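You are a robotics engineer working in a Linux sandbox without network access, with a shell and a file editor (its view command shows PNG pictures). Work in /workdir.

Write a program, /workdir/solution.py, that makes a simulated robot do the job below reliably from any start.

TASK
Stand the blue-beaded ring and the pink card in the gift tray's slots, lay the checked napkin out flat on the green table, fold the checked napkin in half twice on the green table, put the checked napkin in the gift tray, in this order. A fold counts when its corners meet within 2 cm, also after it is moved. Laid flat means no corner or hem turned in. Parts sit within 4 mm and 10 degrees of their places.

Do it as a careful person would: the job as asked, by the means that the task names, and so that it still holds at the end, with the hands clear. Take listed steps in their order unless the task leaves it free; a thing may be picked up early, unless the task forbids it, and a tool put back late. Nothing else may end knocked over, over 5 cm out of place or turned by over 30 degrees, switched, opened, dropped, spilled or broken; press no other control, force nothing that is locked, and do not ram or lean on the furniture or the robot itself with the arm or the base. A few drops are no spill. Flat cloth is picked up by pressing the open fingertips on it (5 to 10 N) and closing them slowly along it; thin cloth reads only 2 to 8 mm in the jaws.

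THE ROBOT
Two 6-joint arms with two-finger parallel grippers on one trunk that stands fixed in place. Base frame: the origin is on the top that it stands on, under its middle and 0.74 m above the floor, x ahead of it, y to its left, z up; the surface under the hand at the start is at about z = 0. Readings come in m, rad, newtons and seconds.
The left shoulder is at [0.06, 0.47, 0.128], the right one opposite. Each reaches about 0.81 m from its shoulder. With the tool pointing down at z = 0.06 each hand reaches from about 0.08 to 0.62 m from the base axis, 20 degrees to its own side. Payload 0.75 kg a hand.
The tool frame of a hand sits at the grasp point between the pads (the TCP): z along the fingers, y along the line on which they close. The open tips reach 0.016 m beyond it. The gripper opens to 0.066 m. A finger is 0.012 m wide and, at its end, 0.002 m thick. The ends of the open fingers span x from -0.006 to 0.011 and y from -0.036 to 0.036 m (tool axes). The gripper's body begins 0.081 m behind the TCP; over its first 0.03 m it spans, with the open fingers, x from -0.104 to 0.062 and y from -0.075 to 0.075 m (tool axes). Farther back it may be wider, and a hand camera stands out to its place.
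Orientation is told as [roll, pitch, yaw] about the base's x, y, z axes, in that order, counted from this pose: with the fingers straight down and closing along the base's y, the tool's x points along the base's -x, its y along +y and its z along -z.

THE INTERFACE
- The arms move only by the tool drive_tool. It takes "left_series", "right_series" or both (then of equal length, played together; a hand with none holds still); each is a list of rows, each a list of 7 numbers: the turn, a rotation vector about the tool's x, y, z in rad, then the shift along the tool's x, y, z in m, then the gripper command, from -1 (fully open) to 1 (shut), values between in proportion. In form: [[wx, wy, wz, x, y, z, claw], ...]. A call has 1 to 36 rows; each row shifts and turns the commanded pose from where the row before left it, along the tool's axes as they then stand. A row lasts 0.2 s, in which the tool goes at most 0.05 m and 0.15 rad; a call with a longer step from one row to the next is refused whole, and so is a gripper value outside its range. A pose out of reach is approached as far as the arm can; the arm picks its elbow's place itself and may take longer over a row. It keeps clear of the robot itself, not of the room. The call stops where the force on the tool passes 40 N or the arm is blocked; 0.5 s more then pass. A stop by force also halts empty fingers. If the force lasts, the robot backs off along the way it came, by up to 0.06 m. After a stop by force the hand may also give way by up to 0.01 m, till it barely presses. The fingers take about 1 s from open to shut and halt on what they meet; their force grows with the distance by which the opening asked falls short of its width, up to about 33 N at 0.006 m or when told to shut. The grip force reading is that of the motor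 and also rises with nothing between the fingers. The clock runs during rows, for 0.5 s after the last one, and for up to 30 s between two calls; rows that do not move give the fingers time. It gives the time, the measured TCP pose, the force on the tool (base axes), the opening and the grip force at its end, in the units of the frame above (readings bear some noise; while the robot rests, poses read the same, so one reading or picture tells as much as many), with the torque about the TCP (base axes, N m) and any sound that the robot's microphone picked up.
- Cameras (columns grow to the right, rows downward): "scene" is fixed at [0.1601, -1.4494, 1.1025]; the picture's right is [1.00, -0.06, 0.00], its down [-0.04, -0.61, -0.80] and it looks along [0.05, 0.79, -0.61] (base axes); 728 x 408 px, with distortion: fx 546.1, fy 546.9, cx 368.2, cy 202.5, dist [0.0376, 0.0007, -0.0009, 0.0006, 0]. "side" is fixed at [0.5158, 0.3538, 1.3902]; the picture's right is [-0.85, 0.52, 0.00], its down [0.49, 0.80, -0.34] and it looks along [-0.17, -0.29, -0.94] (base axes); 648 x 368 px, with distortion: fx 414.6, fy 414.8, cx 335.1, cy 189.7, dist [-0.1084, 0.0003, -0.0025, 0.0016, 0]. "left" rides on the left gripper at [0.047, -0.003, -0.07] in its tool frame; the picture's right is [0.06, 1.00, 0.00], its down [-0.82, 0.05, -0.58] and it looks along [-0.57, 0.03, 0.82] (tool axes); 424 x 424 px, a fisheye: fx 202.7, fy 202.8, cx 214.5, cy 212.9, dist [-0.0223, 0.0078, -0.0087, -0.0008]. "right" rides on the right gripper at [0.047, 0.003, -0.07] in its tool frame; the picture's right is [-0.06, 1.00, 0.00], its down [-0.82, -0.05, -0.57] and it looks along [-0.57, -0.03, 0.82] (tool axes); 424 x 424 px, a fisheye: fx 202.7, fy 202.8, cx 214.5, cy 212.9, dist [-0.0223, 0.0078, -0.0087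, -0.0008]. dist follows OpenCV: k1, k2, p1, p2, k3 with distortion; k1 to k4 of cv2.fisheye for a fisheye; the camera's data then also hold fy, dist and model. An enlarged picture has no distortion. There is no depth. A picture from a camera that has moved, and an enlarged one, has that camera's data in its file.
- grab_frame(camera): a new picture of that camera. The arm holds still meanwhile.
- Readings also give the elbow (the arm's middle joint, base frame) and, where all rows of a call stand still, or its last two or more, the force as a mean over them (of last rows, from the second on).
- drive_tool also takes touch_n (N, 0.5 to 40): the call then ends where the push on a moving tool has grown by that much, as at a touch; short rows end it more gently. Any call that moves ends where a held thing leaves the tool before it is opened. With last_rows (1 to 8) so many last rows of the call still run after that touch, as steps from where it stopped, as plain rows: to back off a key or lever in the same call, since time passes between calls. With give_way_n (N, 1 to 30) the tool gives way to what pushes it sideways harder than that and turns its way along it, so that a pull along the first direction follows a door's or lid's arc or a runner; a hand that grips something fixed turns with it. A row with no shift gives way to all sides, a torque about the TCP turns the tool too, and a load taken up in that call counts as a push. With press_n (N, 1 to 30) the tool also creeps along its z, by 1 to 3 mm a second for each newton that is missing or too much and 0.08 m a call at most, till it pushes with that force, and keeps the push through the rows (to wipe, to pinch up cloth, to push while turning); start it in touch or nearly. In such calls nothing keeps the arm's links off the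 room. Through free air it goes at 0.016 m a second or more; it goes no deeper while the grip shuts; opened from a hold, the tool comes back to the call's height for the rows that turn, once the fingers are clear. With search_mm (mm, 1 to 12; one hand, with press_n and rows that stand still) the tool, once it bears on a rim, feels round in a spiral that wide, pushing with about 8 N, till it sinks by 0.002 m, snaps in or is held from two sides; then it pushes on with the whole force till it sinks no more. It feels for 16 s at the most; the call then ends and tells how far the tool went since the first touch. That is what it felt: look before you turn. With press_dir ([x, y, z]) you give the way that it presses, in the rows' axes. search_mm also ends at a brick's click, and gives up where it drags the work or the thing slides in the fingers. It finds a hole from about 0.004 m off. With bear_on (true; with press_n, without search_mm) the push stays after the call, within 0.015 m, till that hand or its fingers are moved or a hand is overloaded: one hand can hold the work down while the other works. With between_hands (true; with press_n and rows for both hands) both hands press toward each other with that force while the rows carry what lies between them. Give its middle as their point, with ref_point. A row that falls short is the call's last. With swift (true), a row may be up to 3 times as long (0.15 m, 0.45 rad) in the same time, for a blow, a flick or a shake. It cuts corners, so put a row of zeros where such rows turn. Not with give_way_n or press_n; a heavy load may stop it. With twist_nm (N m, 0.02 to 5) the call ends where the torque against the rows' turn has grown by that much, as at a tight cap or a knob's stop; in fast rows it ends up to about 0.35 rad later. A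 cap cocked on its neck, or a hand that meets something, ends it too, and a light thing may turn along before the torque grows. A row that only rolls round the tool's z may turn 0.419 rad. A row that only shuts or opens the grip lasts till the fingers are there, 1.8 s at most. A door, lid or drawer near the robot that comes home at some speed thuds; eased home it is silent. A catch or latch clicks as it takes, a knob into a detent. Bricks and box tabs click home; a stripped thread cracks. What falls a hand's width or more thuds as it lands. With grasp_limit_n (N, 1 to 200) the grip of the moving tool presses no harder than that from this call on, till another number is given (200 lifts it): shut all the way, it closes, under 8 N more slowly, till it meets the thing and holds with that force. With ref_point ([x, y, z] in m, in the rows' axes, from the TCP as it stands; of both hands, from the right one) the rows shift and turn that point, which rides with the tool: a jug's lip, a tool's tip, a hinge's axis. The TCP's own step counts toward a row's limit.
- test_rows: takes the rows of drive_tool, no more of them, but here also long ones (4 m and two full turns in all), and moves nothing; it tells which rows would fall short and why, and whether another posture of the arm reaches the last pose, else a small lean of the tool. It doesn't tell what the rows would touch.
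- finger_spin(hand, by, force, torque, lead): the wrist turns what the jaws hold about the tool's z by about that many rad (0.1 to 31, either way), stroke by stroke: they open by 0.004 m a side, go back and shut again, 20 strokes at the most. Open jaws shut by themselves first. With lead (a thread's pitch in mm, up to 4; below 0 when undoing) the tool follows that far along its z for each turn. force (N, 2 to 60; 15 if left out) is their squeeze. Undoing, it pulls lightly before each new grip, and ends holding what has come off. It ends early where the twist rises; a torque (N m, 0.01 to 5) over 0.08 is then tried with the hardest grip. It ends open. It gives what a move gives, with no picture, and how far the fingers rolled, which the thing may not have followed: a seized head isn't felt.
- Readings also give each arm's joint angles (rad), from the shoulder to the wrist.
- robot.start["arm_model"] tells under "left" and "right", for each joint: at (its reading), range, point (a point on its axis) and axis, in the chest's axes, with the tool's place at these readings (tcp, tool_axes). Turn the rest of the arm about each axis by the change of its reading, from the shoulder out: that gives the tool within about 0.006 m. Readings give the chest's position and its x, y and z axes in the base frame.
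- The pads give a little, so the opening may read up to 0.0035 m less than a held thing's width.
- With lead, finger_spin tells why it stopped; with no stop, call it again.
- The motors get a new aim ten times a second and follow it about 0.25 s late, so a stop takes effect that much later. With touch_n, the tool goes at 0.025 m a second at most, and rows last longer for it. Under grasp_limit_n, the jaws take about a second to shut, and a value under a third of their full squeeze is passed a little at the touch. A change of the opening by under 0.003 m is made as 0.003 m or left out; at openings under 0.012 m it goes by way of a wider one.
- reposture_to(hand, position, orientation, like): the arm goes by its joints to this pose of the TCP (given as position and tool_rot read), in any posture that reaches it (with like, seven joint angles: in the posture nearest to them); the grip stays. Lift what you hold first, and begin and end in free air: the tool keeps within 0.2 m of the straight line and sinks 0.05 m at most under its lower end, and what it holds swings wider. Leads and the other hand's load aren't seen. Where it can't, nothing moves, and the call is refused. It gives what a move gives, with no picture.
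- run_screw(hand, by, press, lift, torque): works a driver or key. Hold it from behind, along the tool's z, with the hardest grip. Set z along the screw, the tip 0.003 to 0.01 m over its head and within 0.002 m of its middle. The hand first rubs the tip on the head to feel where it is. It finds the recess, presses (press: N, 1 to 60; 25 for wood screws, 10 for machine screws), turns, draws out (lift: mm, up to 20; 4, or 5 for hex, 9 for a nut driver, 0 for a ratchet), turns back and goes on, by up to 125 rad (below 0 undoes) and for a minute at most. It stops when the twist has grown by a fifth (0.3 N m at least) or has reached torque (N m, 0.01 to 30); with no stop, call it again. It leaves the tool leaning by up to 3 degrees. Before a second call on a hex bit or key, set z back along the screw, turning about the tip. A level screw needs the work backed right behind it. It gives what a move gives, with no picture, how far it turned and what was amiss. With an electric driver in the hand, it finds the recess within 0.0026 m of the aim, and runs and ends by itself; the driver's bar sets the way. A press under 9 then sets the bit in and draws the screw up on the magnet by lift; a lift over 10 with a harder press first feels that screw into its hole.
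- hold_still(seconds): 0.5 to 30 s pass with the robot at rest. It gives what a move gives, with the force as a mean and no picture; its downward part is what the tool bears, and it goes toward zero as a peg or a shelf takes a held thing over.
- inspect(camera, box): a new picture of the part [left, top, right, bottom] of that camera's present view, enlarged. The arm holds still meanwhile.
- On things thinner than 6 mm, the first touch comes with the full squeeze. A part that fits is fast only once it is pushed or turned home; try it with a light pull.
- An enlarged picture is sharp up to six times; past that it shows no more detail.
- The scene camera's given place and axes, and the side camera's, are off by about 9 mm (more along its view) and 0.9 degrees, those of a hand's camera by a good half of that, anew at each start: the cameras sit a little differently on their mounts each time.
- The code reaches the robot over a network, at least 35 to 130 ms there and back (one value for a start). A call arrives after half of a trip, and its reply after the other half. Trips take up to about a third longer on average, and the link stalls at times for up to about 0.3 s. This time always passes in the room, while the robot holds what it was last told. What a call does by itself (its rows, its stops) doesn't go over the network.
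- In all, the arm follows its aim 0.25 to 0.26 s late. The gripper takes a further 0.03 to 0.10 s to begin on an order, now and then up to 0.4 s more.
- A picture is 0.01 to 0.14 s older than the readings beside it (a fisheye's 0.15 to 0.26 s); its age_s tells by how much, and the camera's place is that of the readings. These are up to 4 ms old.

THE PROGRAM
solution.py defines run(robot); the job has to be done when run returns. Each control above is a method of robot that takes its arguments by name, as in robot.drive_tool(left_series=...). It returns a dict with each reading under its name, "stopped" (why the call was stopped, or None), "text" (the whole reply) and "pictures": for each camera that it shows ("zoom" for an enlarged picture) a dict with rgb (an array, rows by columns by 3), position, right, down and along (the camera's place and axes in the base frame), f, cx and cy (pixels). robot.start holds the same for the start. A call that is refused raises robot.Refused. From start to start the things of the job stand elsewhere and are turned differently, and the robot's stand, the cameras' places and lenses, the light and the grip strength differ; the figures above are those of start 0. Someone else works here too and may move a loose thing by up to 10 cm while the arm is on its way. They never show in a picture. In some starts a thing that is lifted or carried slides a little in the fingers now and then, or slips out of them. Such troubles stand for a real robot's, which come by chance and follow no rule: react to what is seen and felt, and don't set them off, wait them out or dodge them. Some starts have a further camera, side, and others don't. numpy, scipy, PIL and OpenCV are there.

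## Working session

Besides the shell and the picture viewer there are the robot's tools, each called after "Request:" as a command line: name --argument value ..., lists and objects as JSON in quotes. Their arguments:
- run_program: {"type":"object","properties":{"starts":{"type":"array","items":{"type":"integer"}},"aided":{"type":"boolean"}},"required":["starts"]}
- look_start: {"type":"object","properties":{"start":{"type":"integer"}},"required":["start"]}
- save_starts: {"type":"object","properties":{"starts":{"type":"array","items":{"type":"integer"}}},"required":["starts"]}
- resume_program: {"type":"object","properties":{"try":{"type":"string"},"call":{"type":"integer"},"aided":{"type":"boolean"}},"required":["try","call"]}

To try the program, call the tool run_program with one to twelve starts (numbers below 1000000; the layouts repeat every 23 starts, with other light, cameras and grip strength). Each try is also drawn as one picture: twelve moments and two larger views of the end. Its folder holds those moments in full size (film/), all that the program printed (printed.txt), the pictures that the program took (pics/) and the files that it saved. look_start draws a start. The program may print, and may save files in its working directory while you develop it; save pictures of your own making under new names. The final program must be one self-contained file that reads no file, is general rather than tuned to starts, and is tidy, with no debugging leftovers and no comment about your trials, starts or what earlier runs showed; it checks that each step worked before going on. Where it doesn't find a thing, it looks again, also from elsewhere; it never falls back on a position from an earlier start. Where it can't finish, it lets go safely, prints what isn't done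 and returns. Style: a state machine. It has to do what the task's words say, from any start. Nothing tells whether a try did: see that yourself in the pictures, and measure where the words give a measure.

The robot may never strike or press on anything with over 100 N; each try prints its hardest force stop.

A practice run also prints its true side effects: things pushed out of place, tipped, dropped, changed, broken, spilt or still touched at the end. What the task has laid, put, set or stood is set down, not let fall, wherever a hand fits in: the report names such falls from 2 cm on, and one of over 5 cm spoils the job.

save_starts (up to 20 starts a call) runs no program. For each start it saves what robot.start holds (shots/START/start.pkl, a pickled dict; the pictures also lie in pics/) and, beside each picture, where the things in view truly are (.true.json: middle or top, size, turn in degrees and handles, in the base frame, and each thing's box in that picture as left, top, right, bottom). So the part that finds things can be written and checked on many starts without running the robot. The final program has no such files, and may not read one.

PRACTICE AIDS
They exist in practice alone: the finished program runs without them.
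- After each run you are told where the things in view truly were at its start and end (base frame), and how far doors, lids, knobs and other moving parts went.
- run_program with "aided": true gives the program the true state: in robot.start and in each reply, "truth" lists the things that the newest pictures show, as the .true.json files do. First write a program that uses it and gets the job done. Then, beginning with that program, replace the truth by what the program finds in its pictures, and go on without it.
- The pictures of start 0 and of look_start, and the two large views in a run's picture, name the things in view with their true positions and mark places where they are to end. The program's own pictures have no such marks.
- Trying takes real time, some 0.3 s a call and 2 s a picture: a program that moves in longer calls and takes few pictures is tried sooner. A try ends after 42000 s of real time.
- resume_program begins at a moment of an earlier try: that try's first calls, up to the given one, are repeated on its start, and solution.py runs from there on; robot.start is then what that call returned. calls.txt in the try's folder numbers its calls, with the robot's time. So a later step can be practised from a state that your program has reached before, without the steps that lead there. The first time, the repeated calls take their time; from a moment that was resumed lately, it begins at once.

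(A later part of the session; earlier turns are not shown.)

```bash
cd /workdir && ls && ls dev bak && cat dev/lab.py dev/job.py dev/exp.py && cat solution.py
```

```text
bak
dev
mont.py
pics
runs
shots
show_truth.py
solution.py
src
start0
bak:
src_072
src_076

dev:
__pycache__
aided.py
base.py
brief.sh
build.py
cam.py
clasp.py
dry.py
dry.sh
drylab.py
edgefit.py
exp.py
eye.pkl
fake.py
fingerfit.py
fric.py
gates.py
gf2.py
glob_fit.py
harness.py
job.py
kin.py
lab.py
last.sh
parts.py
sum.py
t_cal.py
t_col.py
t_col2.py
t_col3.py
t_dims.py
t_find.py
t_fing.py
t_fit.py
t_grain.py
t_lie2.py
t_lie_grasp.py
t_lying.py
t_map.py
t_near.py
t_pat.py
t_plan.py
t_reach.py
t_rect.py
t_view.py
test_calib_offline.py
two.py
"""dev: single cloth experiments from resumed moments"""
from exp import *
def old(robot,path):
    d,b,q=resume(robot,path)
    for a in b.arms: a.cargo=None; a.berth=0.008
    b.room.shoulders=[a.shoulder for a in b.arms]; b.room.frames={}; b.room.homes={}
    b.room.boxes['bed']=b.room.boxes.pop('gift tray')
    return d,b,q
def corners(d,cam='scene'):
    r=d.inspect(camera=cam,box=[200,60,520,340]) if cam=='scene' else d.inspect(camera=cam,box=[150,150,270,270])
    return np.array(d.truth['checked napkin']['own_corners'])
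def mm(p): return str((np.asarray(p)*1e3).round().astype(int))
def lens(d,pairs):
    C=corners(d); return ' '.join('%.0f(z%.0f)'%(1e3*norm((C[i]-C[j])[:2]),1e3*max(C[i,2],C[j,2])) for i,j in pairs)
def down(b,poses,bite,force):
    b.travel({a:a.solve(hovering(a,poses[a],0.05)) if a in poses else a.parked for a in b.arms},widths=dict.fromkeys(poses,bite))
    b.move({a:shifted(p,0.01*Z) for a,p in poses.items()},step=0.025,rest=1,skip=['bed'])
    b.move(poses,step=0.008,rest=1,free=False,skip=['bed']); b.bear_down(list(poses),force)
def rise(b,arms,by,step=0.004):
    for a in arms: a.push=np.zeros(3)
    b.move({a:shifted(a.aim,by*Z) for a in arms},step=step,free=False,skip=['bed'])
def two_layers(d,b,arm,x,y,across,bite,force,pairs,pace=0.006,shut=0.0,restore=True):
    pose=pinch_choices(b,arm,Grip(np.array([x,y,0]),across),[0])[0].pose
    s='x%.3f y%.3f bite %.3f F %d shut %.4f: '%(x,y,bite,force,shut)+lens(d,pairs)
    down(b,{arm:pose},bite,force); s+=' at '+mm(arm.pose.p)+' f%.0f'%arm.force[2]
    b.grip({arm:shut},pace=pace); s+=' | shut %.4f '%arm.gap+lens(d,pairs)
    rise(b,[arm],0.018); s+=' | %.4f'%arm.gap; rise(b,[arm],0.045,0.02); s+=' up %.4f '%arm.gap+lens(d,pairs)
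    print(s)
    if restore:
        b.move({arm:shifted(pose,0.002*Z)},step=0.015,rest=1,free=False); b.bear_down([arm],5); b.grip({arm:OPEN},pace=0.01); rise(b,[arm],0.04,0.02)
def shot(d,tag,pic): keep(d,tag,pic)
def runno():
    import re; return int(re.search(r'runs/(\d+)_',os.getcwd()).group(1))
def close_look(d,b,arm,c,out,tag,r=0.05):
    eye=b.ranked(arm,[Pose(at_height(c+0.0*out,0.05),attitude(y,l)) for y in np.arange(-3,3,0.4) for l in(0,0.3,0.6)])[0]
    b.travel(b.alone(arm,eye.q),widths={arm:OPEN}); keep(d,tag,b.zoom(arm,c-0.02*out,r))
def slide(b,arm,by,step=0.008): b.move({arm:shifted(arm.aim,by)},step=step,free=False,skip=['bed'])
_old=old
def old(robot,path):
    d,b,q=_old(robot,path)
    if type(robot).__name__=='Fake': robot.body=b; sys.stdout=sys.__stdout__
    return d,b,q
def runno():
    import re; return int(os.environ.get('RUN') or re.search(r'runs/(\d+)_',os.getcwd()).group(1))
def lean_of(pose): return np.arctan2(pose.R[:,2]@heading(yaw_of(pose.R)),-pose.R[2,2])
def shove(b,grips,goal,turn,force=4):
    mid=np.mean([g.p for g in grips.values()],0); best=[]
    for _,ch in compatible(b,{a:pinch_choices(b,a,g,[0])[:10] for a,g in grips.items()})[:12]:
        ends={a:level_choices(b,a,at_height(goal+rot(turn*Z)@(grips[a].p-mid),TOUCH),[yaw_of(c.pose.R)+turn],[0.0]) for a,c in ch.items()}
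        for _,e in compatible(b,ends)[:2]:
            paths={a:[Pose(at_height(mid+t*(goal-mid)+rot(t*turn*Z)@(grips[a].p-mid),TOUCH),attitude(yaw_of(c.pose.R)+t*turn,lean_of(c.pose)*(1-t)+t*lean_of(e[a].pose))) for t in np.linspace(0,1,7)[1:]] for a,c in ch.items()}
            try: b.plan(paths,{a:c.q for a,c in ch.items()})
            except NoWay: continue
            down(b,{a:c.pose for a,c in ch.items()},0.048,force)
            dz={a:a.aim.p[2]-TOUCH for a in ch}
            b.follow({a:[shifted(p,dz[a]*Z) for p in P] for a,P in paths.items()},step=0.012,free=False); return
    raise NoWay('shove')
def old_job(robot,path,folds,facing):
    d,b,q=old(robot,path); job=Job.__new__(Job); job.__dict__.update(body=b,room=b.room,left=b.left,right=b.right,visits=Counter(),done=3,unsure=set(),napkin=BENCH,top=None,folds=folds,facing=facing,used=[],tugs=0)
    job.note_tray(np.array([0.33,-0.33,0.0])); hook(d,job)
    if type(robot).__name__=='Fake': fake_tops(job)
    return d,b,job
class FakeTop(TopView):
    def __init__(s,c,yaw,size): s.c=rectangle(c,yaw,size,0.002); s.middle=s.c.mean(0); s.outline=s.c; s.area=np.prod(size)
    def quad(s): return Quad(s.c,norm(np.roll(s.c,-1,0)-s.c),0.002,np.zeros(4))
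def fake_tops(job):
    HOOK[0]=lambda tag,*a: print(tag,*[x for x in a if isinstance(x,(str,Exception))]) if tag in('state','trouble') else None
    def see(b,near):
        if job.visits['stow_napkin']: return FakeTop(job.room.boxes['bed'].centre,0,(0.17,0.17))
        return FakeTop(near,bearing(job.facing),(0.17 if job.folds else 0.34,0.34 if job.folds<2 else 0.17))
    i_job.see_napkin=see; i_job.find_tray=lambda b,t:t
def at_view(robot,path,folds,facing,first):
    """go on from an overview; first is any checkpoint of that start"""
    d=begin(robot); _,d.start,T,*_=pickle.load(open(first,'rb')); d.truth={**T,**d.truth}; d.n=int(os.path.basename(path)[:3])
    b,pics,C=load_view(path); b.robot=d; d.body=b
    if type(robot).__name__=='Fake': robot.body=b; sys.stdout=sys.__stdout__
    job=Job.__new__(Job); job.__dict__.update(body=b,room=b.room,left=b.left,right=b.right,visits=Counter(),done=3,unsure=set(),napkin=BENCH,top=TopView(pics,b.room),folds=folds,facing=facing,used=[],tugs=0)
    job.note_tray(np.array([0.33,-0.33,0.0])); hook(d,job)
    if type(robot).__name__=='Fake': fake_tops(job)
    return d,b,job
"""dev wrapper: the job with logging against the truth"""
from aided import *
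import i_job
from i_job import *
NAMES={'cornered ring':'blue-beaded ring','ring':'blue-beaded ring','fallen ring':'blue-beaded ring','card':'pink card','stand':'card stand','block':'ring block','full stand':'card stand'}
def tr(d,n):
    t=d.truth.get(NAMES[n]); return '%s %s y%.0f t%.0f'%(n,(np.array(t['centre'])*1e3).round().astype(int),t['yaw'],t['tilt']) if t else ''
def ntr(d):
    t=d.truth.get('checked napkin')
    if not t or 'own_corners' not in t: return None,''
    C=np.array(t['own_corners']); D=norm(C[:,None]-C)*1e3
    s='open %.2f top %.0f'%(t['lies_open'],t['top_z']*1e3)
    if D.max()<60: s+=' worst %.0f '%D.max()+' '.join(str((c*1e3).round().astype(int)) for c in C[np.argsort(-C[:,2])])
    elif np.sort(D,1)[:,1].max()<50: s+=' pairs %.0f %.0f '%(np.sort(D,1)[:,1].min(),np.sort(D,1)[:,1].max())+' '.join(str((c*1e3).round().astype(int)) for c in C[np.lexsort((-C[:,2],C[:,1]>C[:,1].mean()))])
    return C,s
def hook(d,job,verbose=1):
    b=job.body; cur=['ring']; store=[]; os.makedirs('v',exist_ok=True); last={}
    def dump(name,obj):
        b.robot=None; pickle.dump(obj,open(name,'wb')); b.robot=d
    def peek():
        if d.truth: d.inspect(camera='right',box=[150,150,270,270])
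    import g_cloth
    if not hasattr(g_cloth,'ov0'): g_cloth.ov0=g_cloth.overview
    def ov(body,c):
        last['pics']=g_cloth.ov0(body,c); return last['pics']
    g_cloth.overview=ov
    def log(tag,*a):
        if tag=='state':
            print(f'{d.n} t{d.t:.0f} == {a[0]}')
            if a[0]!='inspect_napkin': dump(f'c{d.n:03d}.pkl',(d.n,d.start,d.truth,job,a[0]))
        elif tag=='trouble':
            import traceback; print('   at','<'.join(f'{f.name}:{f.lineno}' for f in traceback.extract_tb(a[0].__traceback__)[:0:-1]))
        elif tag=='fit':
            p,name,f,q,f0=a; cv2.imwrite(f'v/{d.n:03d}_{name.replace(" ","")}_{p.arm.name}.png',fitpic(p)[...,::-1])
            if name in NAMES: cur[0]=name
            dump(f'v/{d.n:03d}_fit.pkl',(b,name,p.arm.name,p.data,p.q,p.width,f0,f,dict(d.truth)))
            print(f' {d.n} fit {p.arm.name[0]} {name} {told(f,f0)} q{q:.2f}', '|',tr(d,cur[0]))
        elif tag=='gripped': print(f' {d.n} gripped {a[0].gap} lean {np.degrees(np.arccos(min(1,-a[0].pose.R[2,2]))):.0f}')
        elif tag in('at','down'): print(f' {d.n} {tag}',told(a[1]))
        elif tag=='slot': peek(); print(f' {d.n} {a[1]}',told(a[2]),a[0].force.round(),'|',tr(d,cur[0]))
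        elif tag=='any ring': print(f' {d.n} any ring',told(a[0]),round(a[1],2),'|',tr(d,'ring'))
        elif tag=='napkin':
            tv=a[0]; C,s=ntr(d); q,_,dev,cuts=tv.quad(); last['tv']=tv; last['C']=C; last['f']=f'v/{d.n:03d}_top.png'
            print(f' {d.n} NAP area {tv.area:.4f} dev {dev*1e3:.0f} sides',(norm(np.roll(q,-1,0)-q)*1e3).round().astype(int),'folds',a[1],'|',s,'cuts',(cuts*1e3).round().astype(int))
            cv2.imwrite(last['f'],draw(tv,C)); dump(f'v/{d.n:03d}_top.pkl',(b,[(p.arm.name,p.data,p.q,p.width) for p in last['pics']],C))
        elif tag in('hem','trail'):
            pts=[g.p for g in a[0].grips] if tag=='hem' else [p.p for p in a[0].values()]
            print(f' {d.n} {tag}','%.2f%s'%(a[0].merit,'L' if a[0].lengthwise else '') if tag=='hem' else [x.name for x in a[0]],*[(p[:2]*1e3).round().astype(int) for p in pts])
            cv2.imwrite(last['f'],draw(last['tv'],last['C'],pts))
        elif tag=='press': last['press']=[((x.pose.p-P.p)*1e3).round(1).tolist() for x,P in a[0].items()]
        elif tag=='shut': last['shut']=[x.gap for x in a[0]]
        elif tag=='lifted': print(f' {d.n} pinch',last['press'],last.get('shut'),[x.gap for x in a[0]])
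        elif tag in('cloth','slid'):
            if d.truth:
                if tag=='cloth' and a[0] in('ridge',): keep(d,a[0],b.zoom(b.left,at_height(b.right.pose.p+0.05*Y,0.01),0.045))
                else: film(d,a[0] if a else tag,('scene',),at_height(np.mean([x.pose.p for x in b.arms if x.pose.p[2]<0.15],0),0.02),0.16)
                C=ntr(d)[0]; print(f' {d.n}',tag,*a,*['%s %.4f'%((x.pose.p*1e3).round().astype(int),x.gap) for x in b.arms if x.pose.p[2]<0.15],'|',*[(c*1e3).round().astype(int) for c in C])
        elif tag=='taut': print(f' {d.n} span {a[0]:.3f} -> {a[1]:.3f}',[x.gap for x in b.arms])
        elif tag=='laid':
            if job.folds>0: peek(); print(f' {d.n} laid',ntr(d)[1])
        elif tag=='flip':
            if a[0]: print(f' {d.n} FLIP')
        elif tag in('calibrated','tray'): print(' ',tag,*a)
    HOOK[0]=log
def report(d): print('END',int(d.t),'calls',d.n,*[tr(d,n) for n in('ring','card','stand','block')],ntr(d)[1])
def whole(robot):
    d=begin(robot); job=Job(d); d.body=job.body; hook(d,job); job.run(); report(d)
def go_on(robot,path,state=None):
    d=begin(robot); d.n,d.start,T,job,st=pickle.load(open(path,'rb')); d.truth={**T,**d.truth}; d.body=job.body; job.body.robot=d
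    hook(d,job); return d,job,state or st
"""dev: capped runs with the truth deciding what is flat or folded"""
from job import *
import g_cloth, f_map
TCAP=[760]
def true_folds(d):
    t=d.truth['checked napkin']; C=np.array(t['own_corners']); D=np.sort(norm(C[:,None]-C),1)
    if D.max()<0.0205: return 2
    if D[:,1].max()<0.02 and D[:,2].min()>0.3: return 1
    if D[:,1].min()>0.329 and t['lies_open']>=0.96: return 0
    return None
def sides(d):
    t=d.truth['checked napkin']; C=np.array(t['own_corners']); c=C.mean(0); o=np.argsort(np.arctan2(*(C-c)[:,1::-1].T))
    return ' '.join('%d:%s'%(i,(C[i]*1e3).round().astype(int)) for i in o)
def gated(d,job,cap,gate=True,films=True):
    own=g_cloth.folds_of; log0=HOOK[0]
    def log(tag,*a):
        if tag=='napkin':
            log0(tag,a[0],(own(a[0].quad()),true_folds(d)))
            if d.truth['checked napkin']['lies_open']>0.8: print('     ',sides(d))
            return
        if tag=='state' and d.t>TCAP[0]: i_job.STATES.update({k:State(0,None) for k in('flatten','ring','card')})
        if tag=='centre': print(f' {d.n} centre',*[np.round(x,4) if not isinstance(x,Arm) else '' for x in a]); return
        if tag=='taut':
            log0(tag,*a)
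            if films: film(d,'taut',('scene',),[0.42,0,0.2],0.27); print('     hang',sides(d))
            return
        if tag=='laid':
            if films: film(d,'laid',('scene',),[0.38,0,0.03],0.24); print(f' {d.n} laid',ntr(d)[1],sides(d))
            return
        log0(tag,*a)
    HOOK[0]=log
    if gate: i_job.folds_of=lambda quad: true_folds(d)
    i_job.STATES['inspect_napkin']=State(job.visits['inspect_napkin']+cap,'inspect_napkin')
    i_job.STATES['flatten']=State(job.visits['flatten']+cap-1,'inspect_napkin')
def batch(variants,cap):
    def go(robot):
        v=variants[startno()]; V.update(v); d=begin(robot); print('variant',v)
        job=Job(d); d.body=job.body; hook(d,job); gated(d,job,cap,gate=False)
        finish=job.finish; job.finish=lambda:None; job.__dict__.pop('finish'); Job.finish,fin=(lambda s:None),Job.finish
        job.run()
        if job.visits['inspect_napkin']==0:
            print('RIGID FAILED',job.done); job.recover(Trouble('x'),False); job.room.boxes.pop('napkin',None); job.run('inspect_napkin')
        fin(job); report(d)
    return guarded(go)
import sys; sys.path.insert(0,'/workdir/dev')
from exp import *
TCAP[0]=800
run=batch({s:{} for s in range(58,70)},40)
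```

```bash
cd /workdir && cat /tmp/stations.py; cat dev/drylab.py; cat dev/harness.py; ls runs | tail -80 | tr '\n' ' '
```

```text
import sys; sys.path[:0]=['/workdir','/workdir/dev','/workdir/src']
from job import *
from multiprocessing import Pool
b,pics,C=load_view('/workdir/runs/077_start61/v/285_top.pkl')
for k in('block','stand'): b.room.boxes.pop(k,None)
for a in b.arms: a.errors=a.errors*0
W,Ln=0.17,0.34
deep,high=CLASP/2*np.array([np.cos(SCOOP),np.sin(SCOOP)])+[0.018,0.007]
def P(O,way,out,along,inset,z,roll,skew,sense):
    # skew>0: the fingers lean toward the spine
    s=np.sign(out@np.cross(way,Z))
    return Pose(at_height(O+along*way+inset*out,z),rolled(way,roll,-s*skew*-1,sense))
def ok(a,pose,w,seed=None):
    a.width=w; q=a.solve(pose,seed)
    if q is None: return None
    r=b.room.clearance(a.balls(q),skip=['bed'])
    return None if r<0.004 else (q,a.balls(q),min(a.margin(q),0.3),r)
def station(arg):
    cn,hand,th,cx,cy=arg; Cm=getattr(b,cn); H=b.other(Cm); way=heading(np.radians(th)); out=hand*np.cross(Z,way)
    c=np.array([cx,cy,0]); O=c-Ln/2*way-W/2*out
    if b.room.distance(rectangle(c,np.radians(th),(Ln,W),0),['bed']).min()<0.015: return
    best=None
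    for sc in(1,-1):
      cs=[]
      for k in(0,0.2,0.4,0.6,-0.2,-0.4):
        r=[ok(Cm,P(O,way,out,*x,k,sc),CLASP) for x in((deep,0.08,high,SCOOP),)]
        if r[0] is None: continue
        r+=[ok(Cm,P(O,way,out,*x,k,sc),w,r[0][0]) for x,w in(((deep-0.025,0.08,high,SCOOP),CLASP),((deep,0.03,high,SCOOP),CLASP))]
        if None not in r: cs.append((k,r))
      if not cs: continue
      ce=[]
      for last in(-0.4,-0.2,0.0,0.2):
        for k in(0,0.2,0.4,0.6,-0.2,-0.4):
            r=ok(Cm,P(O,way,out,Ln-0.021,0.03,0.02,last,k,sc),0.04)
            if r and abs(r[0][5]-cs[0][1][0][0][5])<3: ce.append((last,k,r))
      if not ce: continue
      for sh in(1,-1):
        hs=[];he=[]
        for k in(0,-0.2,-0.4,-0.6,0.2,0.4,-0.75):
            r=[ok(H,P(O,way,out,*x,0,k,sh),w) for x,w in(((0.015,W-0.013,0.005),0.054),((0.05,W-0.04,0.08),0))]
            if None not in r: hs.append((k,r))
            r=ok(H,P(O,way,out,Ln-0.03,W-0.013,0.01,0,k,sh),0.03)
            if r: he.append((k,r))
        if not hs or not he: continue
        S=[(abs(k1)+0.5*abs(k2)+np.exp(-g/0.02)+sum(np.exp(-x[2]/0.15)+np.exp(-x[3]/0.015) for x in(r1[0],r1[1],r2[0]))/2,k1,k2,g) for k1,r1 in cs for k2,r2 in hs for g in[min(gap_between(r1[0][1],r2[1][1]),gap_between(r1[2][1],r2[0][1]))-0.012] if g>0]
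        E=[(1.5*(last+0.4)+0.5*abs(k1)+0.5*abs(k2)+np.exp(-g/0.02)+sum(np.exp(-x[2]/0.15)+np.exp(-x[3]/0.015) for x in(r1,r2))/2,last,k1,k2,g) for last,k1,r1 in ce for k2,r2 in he for g in[gap_between(r1[1],r2[1])-0.012] if g>0]
        if S and E:
            s,e=min(S),min(E); t=(s[0]+e[0],arg,sc,sh,np.round(s[1:],3).tolist(),np.round(e[1:],3).tolist())
            if best is None or t<best: best=t
    return best
if __name__=='__main__':
    print(P(np.zeros(3),X,Y,0,0,0,0,0.4,1).R[:,2])
    args=[(cn,h,th,cx,cy) for cn in('right','left') for h in(1,-1) for th in range(-180,180,15) for cx in(0.28,0.31,0.34,0.37) for cy in(-0.06,-0.02,0.02,0.06,0.1)]
    with Pool(2) as p: R=[r for r in p.imap_unordered(station,args,8) if r]
    pickle.dump(R,open('/tmp/stations.pkl','wb')); seen=set()
    for r in sorted(R):
        if r[1][:3] not in seen: seen.add(r[1][:3]); print('%.2f'%r[0],*r[1:],sum(x[1][:3]==r[1][:3] for x in R))
import sys,os; sys.path[:0]=['/workdir','/workdir/dev','/workdir/src']
os.environ['RUN']=sys.argv[1]; os.makedirs('/tmp/dry',exist_ok=True); os.chdir('/tmp/dry')
from fake import *
import solution
r=Fake(int(sys.argv[2]) if sys.argv[2:] else 6); r.start['truth']=[]; solution.run(r); print('robot time',r.t)
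import sys,os,time,pickle,glob
sys.path.insert(0,'/workdir/src')
import numpy as np
np.set_printoptions(precision=4,suppress=True,linewidth=200)
class Dev:
    """logs calls; keeps the newest truth"""
    def __init__(s,robot,base=0):
        s._r=robot; s.start=robot.start; s.Refused=robot.Refused; s.n=base; s.truth={}; s.body=None; s.moves=[]; s.t=robot.start.get('t',0); s.t0=time.time()
        s._truth(robot.start)
    def _truth(s,r):
        for t in r.get('truth') or []: s.truth[t['name']+('_top' if 'top' in t else '')]=t
    def __getattr__(s,name):
        f=getattr(s._r,name)
        def call(**k):
            r=f(**k); s.n+=1; s._truth(r); s.t=r.get('t',s.t)
            if 'text' in r and name not in('grab_frame','inspect'):
                std=('t','position','tool_rot','force','moment','grip_width','gripper_force','joint angles','elbow','chest position','chest axes','mean force','stops so far','hardest press of base, trunk or arm so far')
                ex=[l for l in r['text'].split('\n') if l and l.split(':')[0].replace('left_','').replace('right_','') not in std and 'joints allow' not in l]
                if ex: print('   !!',s.n,ex)
            return r
        return call
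    def save(s,name,obj):
        b=s.body; b.robot=None
        pickle.dump((s.n,s.start,s.truth,b,obj),open(name+'.pkl','wb')); b.robot=s
        print('CHECKPOINT',name,'call',s.n,'t',s.t,'real',round(time.time()-s.t0))
def begin(robot):
    sys.stdout=open('out.txt','w',buffering=1)
    return Dev(robot)
def resume(robot,path):
    d=begin(robot); d.n,d.start,T,d.body,obj=pickle.load(open(path,'rb')); d.truth={**T,**d.truth}; d.body.robot=d
    return d,d.body,obj
def film(d,tag,cams=('side','scene'),at=None,half=0.25):
    import cv2
    from cam import Cam
    for c in cams:
        if c not in d.start['pictures']: continue
        C=Cam(d.start['pictures'][c]); at=np.array([0.35,0.05,0.1] if at is None else at); u=C.proj(at); h=C.f[0]*half/np.linalg.norm(at-C.p); H,W=C.rgb.shape[:2]
        box=[int(max(0,u[0]-h*1.2)),int(max(0,u[1]-h)),int(min(W,u[0]+h*1.2)),int(min(H,u[1]+h))]
        im=d.inspect(camera=c,box=box)['pictures']['zoom']['rgb']
        os.makedirs('v',exist_ok=True); cv2.imwrite(f'v/{d.n:03d}_{tag}_{c}.png',im[...,::-1])
def keep(d,tag,pic):
    import cv2
    os.makedirs('v',exist_ok=True); cv2.imwrite(f'v/{d.n:03d}_{tag}_{pic.arm.name}.png',pic.data['rgb'][...,::-1])
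031_start6 032_start23 032_start27 032_start30 032_start32 032_start34 032_start36 032_start37 032_start39 032_start41 032_start43 032_start44 032_start45 033_start6 034_start37 035_start37 036_start37 037_start37 038_start37 039_start37 040_start37 041_start37 042_start37 043_start6 044_start6 045_start6 046_start6 047_start6 048_start6 049_start6 050_start6 051_start6 052_start6 053_start6 054_start6 055_start6 056_start6 057_start6 058_start6 059_start6 060_start6 061_start6 062_start46 062_start47 062_start48 062_start49 062_start50 062_start51 062_start52 062_start53 062_start54 062_start55 062_start56 062_start57 063_start6 064_start6 065_start6 066_start6 067_start6 068_start6 069_start6 070_start6 071_start6 072_start6 073_start6 074_start6 075_start6 076_start6 077_start58 077_start59 077_start60 077_start61 077_start62 077_start63 077_start64 077_start65 077_start66 077_start67 077_start68 077_start69 
```

```bash
cd /workdir && for r in 043 044 045 046 047 048 049 050 051 052 053; do echo "== $r"; sed -n 3,14p runs/${r}_start6/solution.py | cut -c1-200 | head -8; head -8 runs/${r}_start6/out.txt | cut -c1-190; done
```

```text
== 043
@guarded
def run(robot):
    k=runno()-43
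    d,b,q=old(robot,'/workdir/runs/012_start6/fold0.pkl'); L,R=b.arms; HOOK[0]=lambda *a:None
    C=corners(d); print(mm(C))
    ends={L:(0,1) if C[0,1]>0 else (3,2),R:(3,2) if C[0,1]>0 else (0,1)}
    kind,bite,force,inset=[('along',0.048,10,0.018),('across',0.04,5,0.015),('across',0.05,9,0.018),('along',0.034,9,0.03)][k]
    P={}
[[ 390  161    4]
 [ 390  168    1]
 [ 386 -174    1]
 [ 393 -173    3]]
down l [371 101   3] gap 0.0479 top [390 162   5] low [390 169   1] | r [ 367 -114    3] gap 0.0476 top [ 393 -174    5] low [ 386 -174    1] |
[array([ 3., -6., 15.]), array([ 2.,  2., 16.])]
shut l [370  99   3] gap 0.0027 top [389 136  19] low [392 150   6] | r [ 367 -114    3] gap 0.0037 top [ 394 -151    1] low [ 390 -155    1] |
up l [370 100  89] gap 0.0024 top [392  90  41] low [395 161   5] | r [ 365 -112   88] gap 0.0014 top [ 386 -146   69] low [ 392 -160    1] |
== 044
@guarded
def run(robot):
    k=runno()-43
    d,b,q=old(robot,'/workdir/runs/012_start6/fold0.pkl'); L,R=b.arms; HOOK[0]=lambda *a:None
    C=corners(d); print(mm(C))
    ends={L:(0,1) if C[0,1]>0 else (3,2),R:(3,2) if C[0,1]>0 else (0,1)}
    kind,bite,force,inset=[('along',0.048,10,0.018),('across',0.04,5,0.015),('across',0.05,9,0.018),('along',0.034,9,0.03)][k]
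    P={}
[[ 390  161    4]
 [ 390  168    1]
 [ 386 -174    1]
 [ 393 -173    3]]
FAIL NoWay('no way through [[0.38, 0.1, 0.04], [0.38, -0.12, 0.03]]') plan:125<follow:133<move:136<down:17<run:16
== 045
@guarded
def run(robot):
    k=runno()-45
    d,b,q=old(robot,'/workdir/runs/012_start6/fold0.pkl'); L,R=b.arms; HOOK[0]=lambda *a:None
    C=corners(d)
    ends={L:(0,1),R:(3,2)}
    for a,(kind,bite,force,inset,shut) in zip(b.arms,[[('along',0.048,7,0.018,0.005),('along',0.048,7,0.018,0.0035)],[('across',0.045,5,0,0.0),('across',0.045,5,0,0.004)]][k]):
        i,j=ends[a]
down l [372 100   3] gap 0.0478 top [390 162   5] low [390 168   1] |
shut l [373 102   3] gap 0.0043 top [394 143  14] low [392 165   6] |
18 l [373 102  18] gap 0.0046 top [397 143   2] low [392 168   2] |
up l [373 101  88] gap 0.0046 top [409 112   2] low [391 170   5] |
down r [ 367 -113    3] gap 0.0474 top [ 423 -139    8] low [ 391 -168    1] |
shut r [ 369 -115    3] gap 0.0041 top [ 400 -150   10] low [ 388 -165    2] |
   !! 152 ['stopped in row 3 (right hand): the held thing left the tool; the commanded pose is now the measured one']
FAIL Lost('stopped in row 3 (right hand): the held thing left the tool; the commanded pose is now the measured one') play:110<run:129<follow:133<move:136<rise:21<run:17
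== 046
@guarded
def run(robot):
    k=runno()-45
    d,b,q=old(robot,'/workdir/runs/012_start6/fold0.pkl'); L,R=b.arms; HOOK[0]=lambda *a:None
    C=corners(d)
    ends={L:(0,1),R:(3,2)}
    for a,(kind,bite,force,inset,shut) in zip(b.arms,[[('along',0.048,7,0.018,0.005),('along',0.048,7,0.018,0.0035)],[('across',0.045,5,0,0.0),('across',0.045,5,0,0.004)]][k]):
        i,j=ends[a]
down l [374 101   3] gap 0.0449 top [390 162   4] low [390 168   1] |
shut l [372  99   3] gap 0.0077 top [396 144  29] low [403 166   8] |
18 l [374 102  18] gap 0.0019 top [403 152  18] low [404 167   7] |
up l [375 102  87] gap 0.0019 top [403 151  95] low [404 167   7] |
down r [ 377 -113    3] gap 0.0444 top [ 424 -147    3] low [ 388 -172    1] |
shut r [ 376 -113    3] gap 0.0066 top [ 412 -141    5] low [ 406 -161    1] |
   !! 152 ['stopped in row 1 (right hand): the held thing left the tool; the commanded pose is now the measured one']
FAIL Lost('stopped in row 1 (right hand): the held thing left the tool; the commanded pose is now the measured one') play:110<run:129<follow:133<move:136<rise:21<run:17
== 047
@guarded
def run(robot):
    k=runno()-47
    d,b,q=old(robot,'/workdir/runs/012_start6/fold0.pkl'); L,R=b.arms; HOOK[0]=lambda *a:None
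    C=corners(d)
    ends={L:(0,1),R:(3,2)}
    def st(tag):
        C=corners(d); print(tag,*['%s %s gap %.4f top %s low %s |'%(a.name[0],mm(a.pose.p),a.gap,mm(C[i]),mm(C[j])) for a,(i,j) in ends.items()])
down l [373 100   5] gap 0.0621 top [390 160   3] low [391 167   1] | r [ 367 -101    4] gap 0.0627 top [ 391 -172    8] low [ 386 -172    1] |
shut l [369  93   5] gap 0.0071 top [386 110  18] low [388 136  10] | r [361 -97   5] gap 0.0044 top [ 363 -146   23] low [ 381 -148    1] |
up l [366  93  91] gap 0.0027 top [399 105  89] low [401 107  42] | r [361 -92  91] gap 0.0032 top [ 373 -139   72] low [ 440 -129    1] |
== 048
@guarded
def run(robot):
    k=runno()-47
    d,b,q=old(robot,'/workdir/runs/012_start6/fold0.pkl'); L,R=b.arms; HOOK[0]=lambda *a:None
    C=corners(d)
    ends={L:(0,1),R:(3,2)}
    def st(tag):
        C=corners(d); print(tag,*['%s %s gap %.4f top %s low %s |'%(a.name[0],mm(a.pose.p),a.gap,mm(C[i]),mm(C[j])) for a,(i,j) in ends.items()])
down l [377 100   5] gap 0.0598 top [390 161   5] low [390 168   1] | r [ 372 -100    5] gap 0.0595 top [ 392 -173    9] low [ 386 -174    1] |
slid l [355  99   5] gap 0.0598 top [368 162   5] low [369 168   1] | r [ 351 -101    5] gap 0.0595 top [ 373 -173    8] low [ 368 -173    1] |
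down l [384  99   3] gap 0.0461 top [369 161   4] low [370 168   1] | r [ 380 -101    4] gap 0.0457 top [ 373 -174    1] low [ 369 -174    1] |
shut l [384 100   3] gap 0.0000 top [384 145   4] low [380 157   1] | r [ 380 -100    4] gap 0.0000 top [ 365 -191    4] low [ 364 -185    1] |
   !! 143 ['stopped in row 4 (left hand): the held thing left the tool; the commanded pose is now the measured one']
FAIL Lost('stopped in row 4 (left hand): the held thing left the tool; the commanded pose is now the measured one') play:110<run:129<follow:133<move:136<rise:21<run:24
== 049
@guarded
def run(robot):
    k=runno()-49
    d,b,q=old(robot,'/workdir/runs/012_start6/fold0.pkl'); L,R=b.arms
    def st(tag,*a):
        if tag in('press','shut','lifted','taut','laid','open','end'):
            C=corners(d); print(tag,*['%s %.4f'%(mm(a.pose.p),a.gap) for a in b.arms],'top',mm(C[0]),mm(C[3]),'low',mm(C[1]),mm(C[2]))
            if tag in('taut','laid','end'): film(d,tag,('scene',),[0.32,0.03,0.07],0.16)
FAIL ValueError('setting an array element with a sequence. The requested array has an inhomogeneous shape after 1 dimensions. The detected shape was (2,) + inhomogeneous part.') mm:12<run:14
== 050
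@guarded
def run(robot):
    k=runno()-49
    d,b,q=old(robot,'/workdir/runs/012_start6/fold0.pkl'); L,R=b.arms
    def st(tag,*a):
        if tag in('press','shut','lifted','taut','laid','open','end'):
            C=corners(d); print(tag,*['%s %.4f'%(mm(a.pose.p),a.gap) for a in b.arms],'top',mm(C[0]),mm(C[3]),'low',mm(C[1]),mm(C[2]))
            if tag in('taut','laid','end'): film(d,tag,('scene',),[0.32,0.03,0.07],0.16)
FAIL ValueError('setting an array element with a sequence. The requested array has an inhomogeneous shape after 1 dimensions. The detected shape was (2,) + inhomogeneous part.') mm:12<run:14
== 051
@guarded
def run(robot):
    k=runno()-51
    d,b,q=old(robot,'/workdir/runs/012_start6/fold0.pkl'); L,R=b.arms
    def st(tag,*a):
        if tag in('press','shut','lifted','taut','laid','open','end'):
            C=corners(d); print(tag,*['%s %.4f'%(mm(a.pose.p),a.gap) for a in b.arms],'top',mm(C[0]),mm(C[3]),'low',mm(C[1]),mm(C[2]))
            if tag in('taut','laid','end'): film(d,tag,('scene',),[0.32,0.03,0.07],0.16)
press [242  -1   5] 0.0636 [374  -3   3] 0.0629 top [390 160   4] [ 391 -173    9] low [391 168   1] [ 386 -174    1]
shut [242   2   5] 0.0043 [371  -3   3] 0.0037 top [390 128   4] [ 385 -139    3] low [388 143   1] [ 380 -150    1]
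lifted [243  -1  21] 0.0024 [371  -2  17] 0.0024 top [398 122   4] [ 387 -134    1] low [390 145   3] [ 380 -149    1]
taut [240  90 209] 0.0024 [371  90 204] 0.0024 top [400  89  75] [366  68  60] low [305 105   1] [249  54   3]
laid [239 -20   8] 0.0026 [373 -18   5] 0.0024 top [401 108   1] [374 113   1] low [291 116   1] [241 130   1]
open [236 -34   6] 0.0299 [373 -35   5] 0.0299 top [396 109   1] [375 109   1] low [291 116   1] [242 132   1]
end [236 -46  82] 0.0298 [374 -49  85] 0.0299 top [391 105   1] [369 105   1] low [285 106   1] [234 123   1]
== 052
@guarded
def run(robot):
    k=runno()-51
    d,b,q=old(robot,'/workdir/runs/012_start6/fold0.pkl'); L,R=b.arms
    def st(tag,*a):
        if tag in('press','shut','lifted','taut','laid','open','end'):
            C=corners(d); print(tag,*['%s %.4f'%(mm(a.pose.p),a.gap) for a in b.arms],'top',mm(C[0]),mm(C[3]),'low',mm(C[1]),mm(C[2]))
            if tag in('taut','laid','end'): film(d,tag,('scene',),[0.32,0.03,0.07],0.16)
press [379   4   3] 0.0622 [237   2   6] 0.0627 top [390 160   4] [ 395 -171    5] low [391 168   1] [ 388 -172    1]
shut [377   3   3] 0.0094 [236   1   6] 0.0049 top [382 133   5] [ 393 -149   11] low [383 147   3] [ 389 -151    1]
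lifted [377   1  23] 0.0092 [236   1  20] 0.0020 top [380 133   5] [ 393 -151    7] low [381 148   3] [ 389 -152    1]
taut [378  90 215] 0.0092 [234  87 207] 0.0020 top [390 107  85] [395  64  63] low [237 121   1] [298  47   1]
laid [377 -23  17] 0.0092 [233 -15  12] 0.0020 top [381 103   3] [388 107   1] low [224 168   3] [290  77   1]
open [375 -35  10] 0.0303 [231 -33   8] 0.0299 top [380 100   3] [387 105   1] low [223 168   5] [290  76   1]
FAIL NoWay('no way through [[0.38, -0.05, 0.03], [0.23, -0.04, 0.03]]') plan:125<follow:133<withdraw:114<run:22
== 053
@guarded
def run(robot):
    k=runno()-53
    d,b,q=old(robot,'/workdir/runs/012_start6/fold0.pkl'); L,R=b.arms; HOOK[0]=lambda *a:None
    def st(tag):
        C=corners(d); print(tag,'%s %.4f'%(mm(a.pose.p),a.gap),'top',mm(C[0]),mm(C[3]),'low',mm(C[1]),mm(C[2]))
        keep(d,tag,b.zoom(a,np.array([0.39,-0.002,0.008]),0.05))
    a=L; a.width=0.064
FAIL TypeError("unsupported operand type(s) for +: 'NoneType' and 'float'") pose_at:85<camera_at:94<run:11
```

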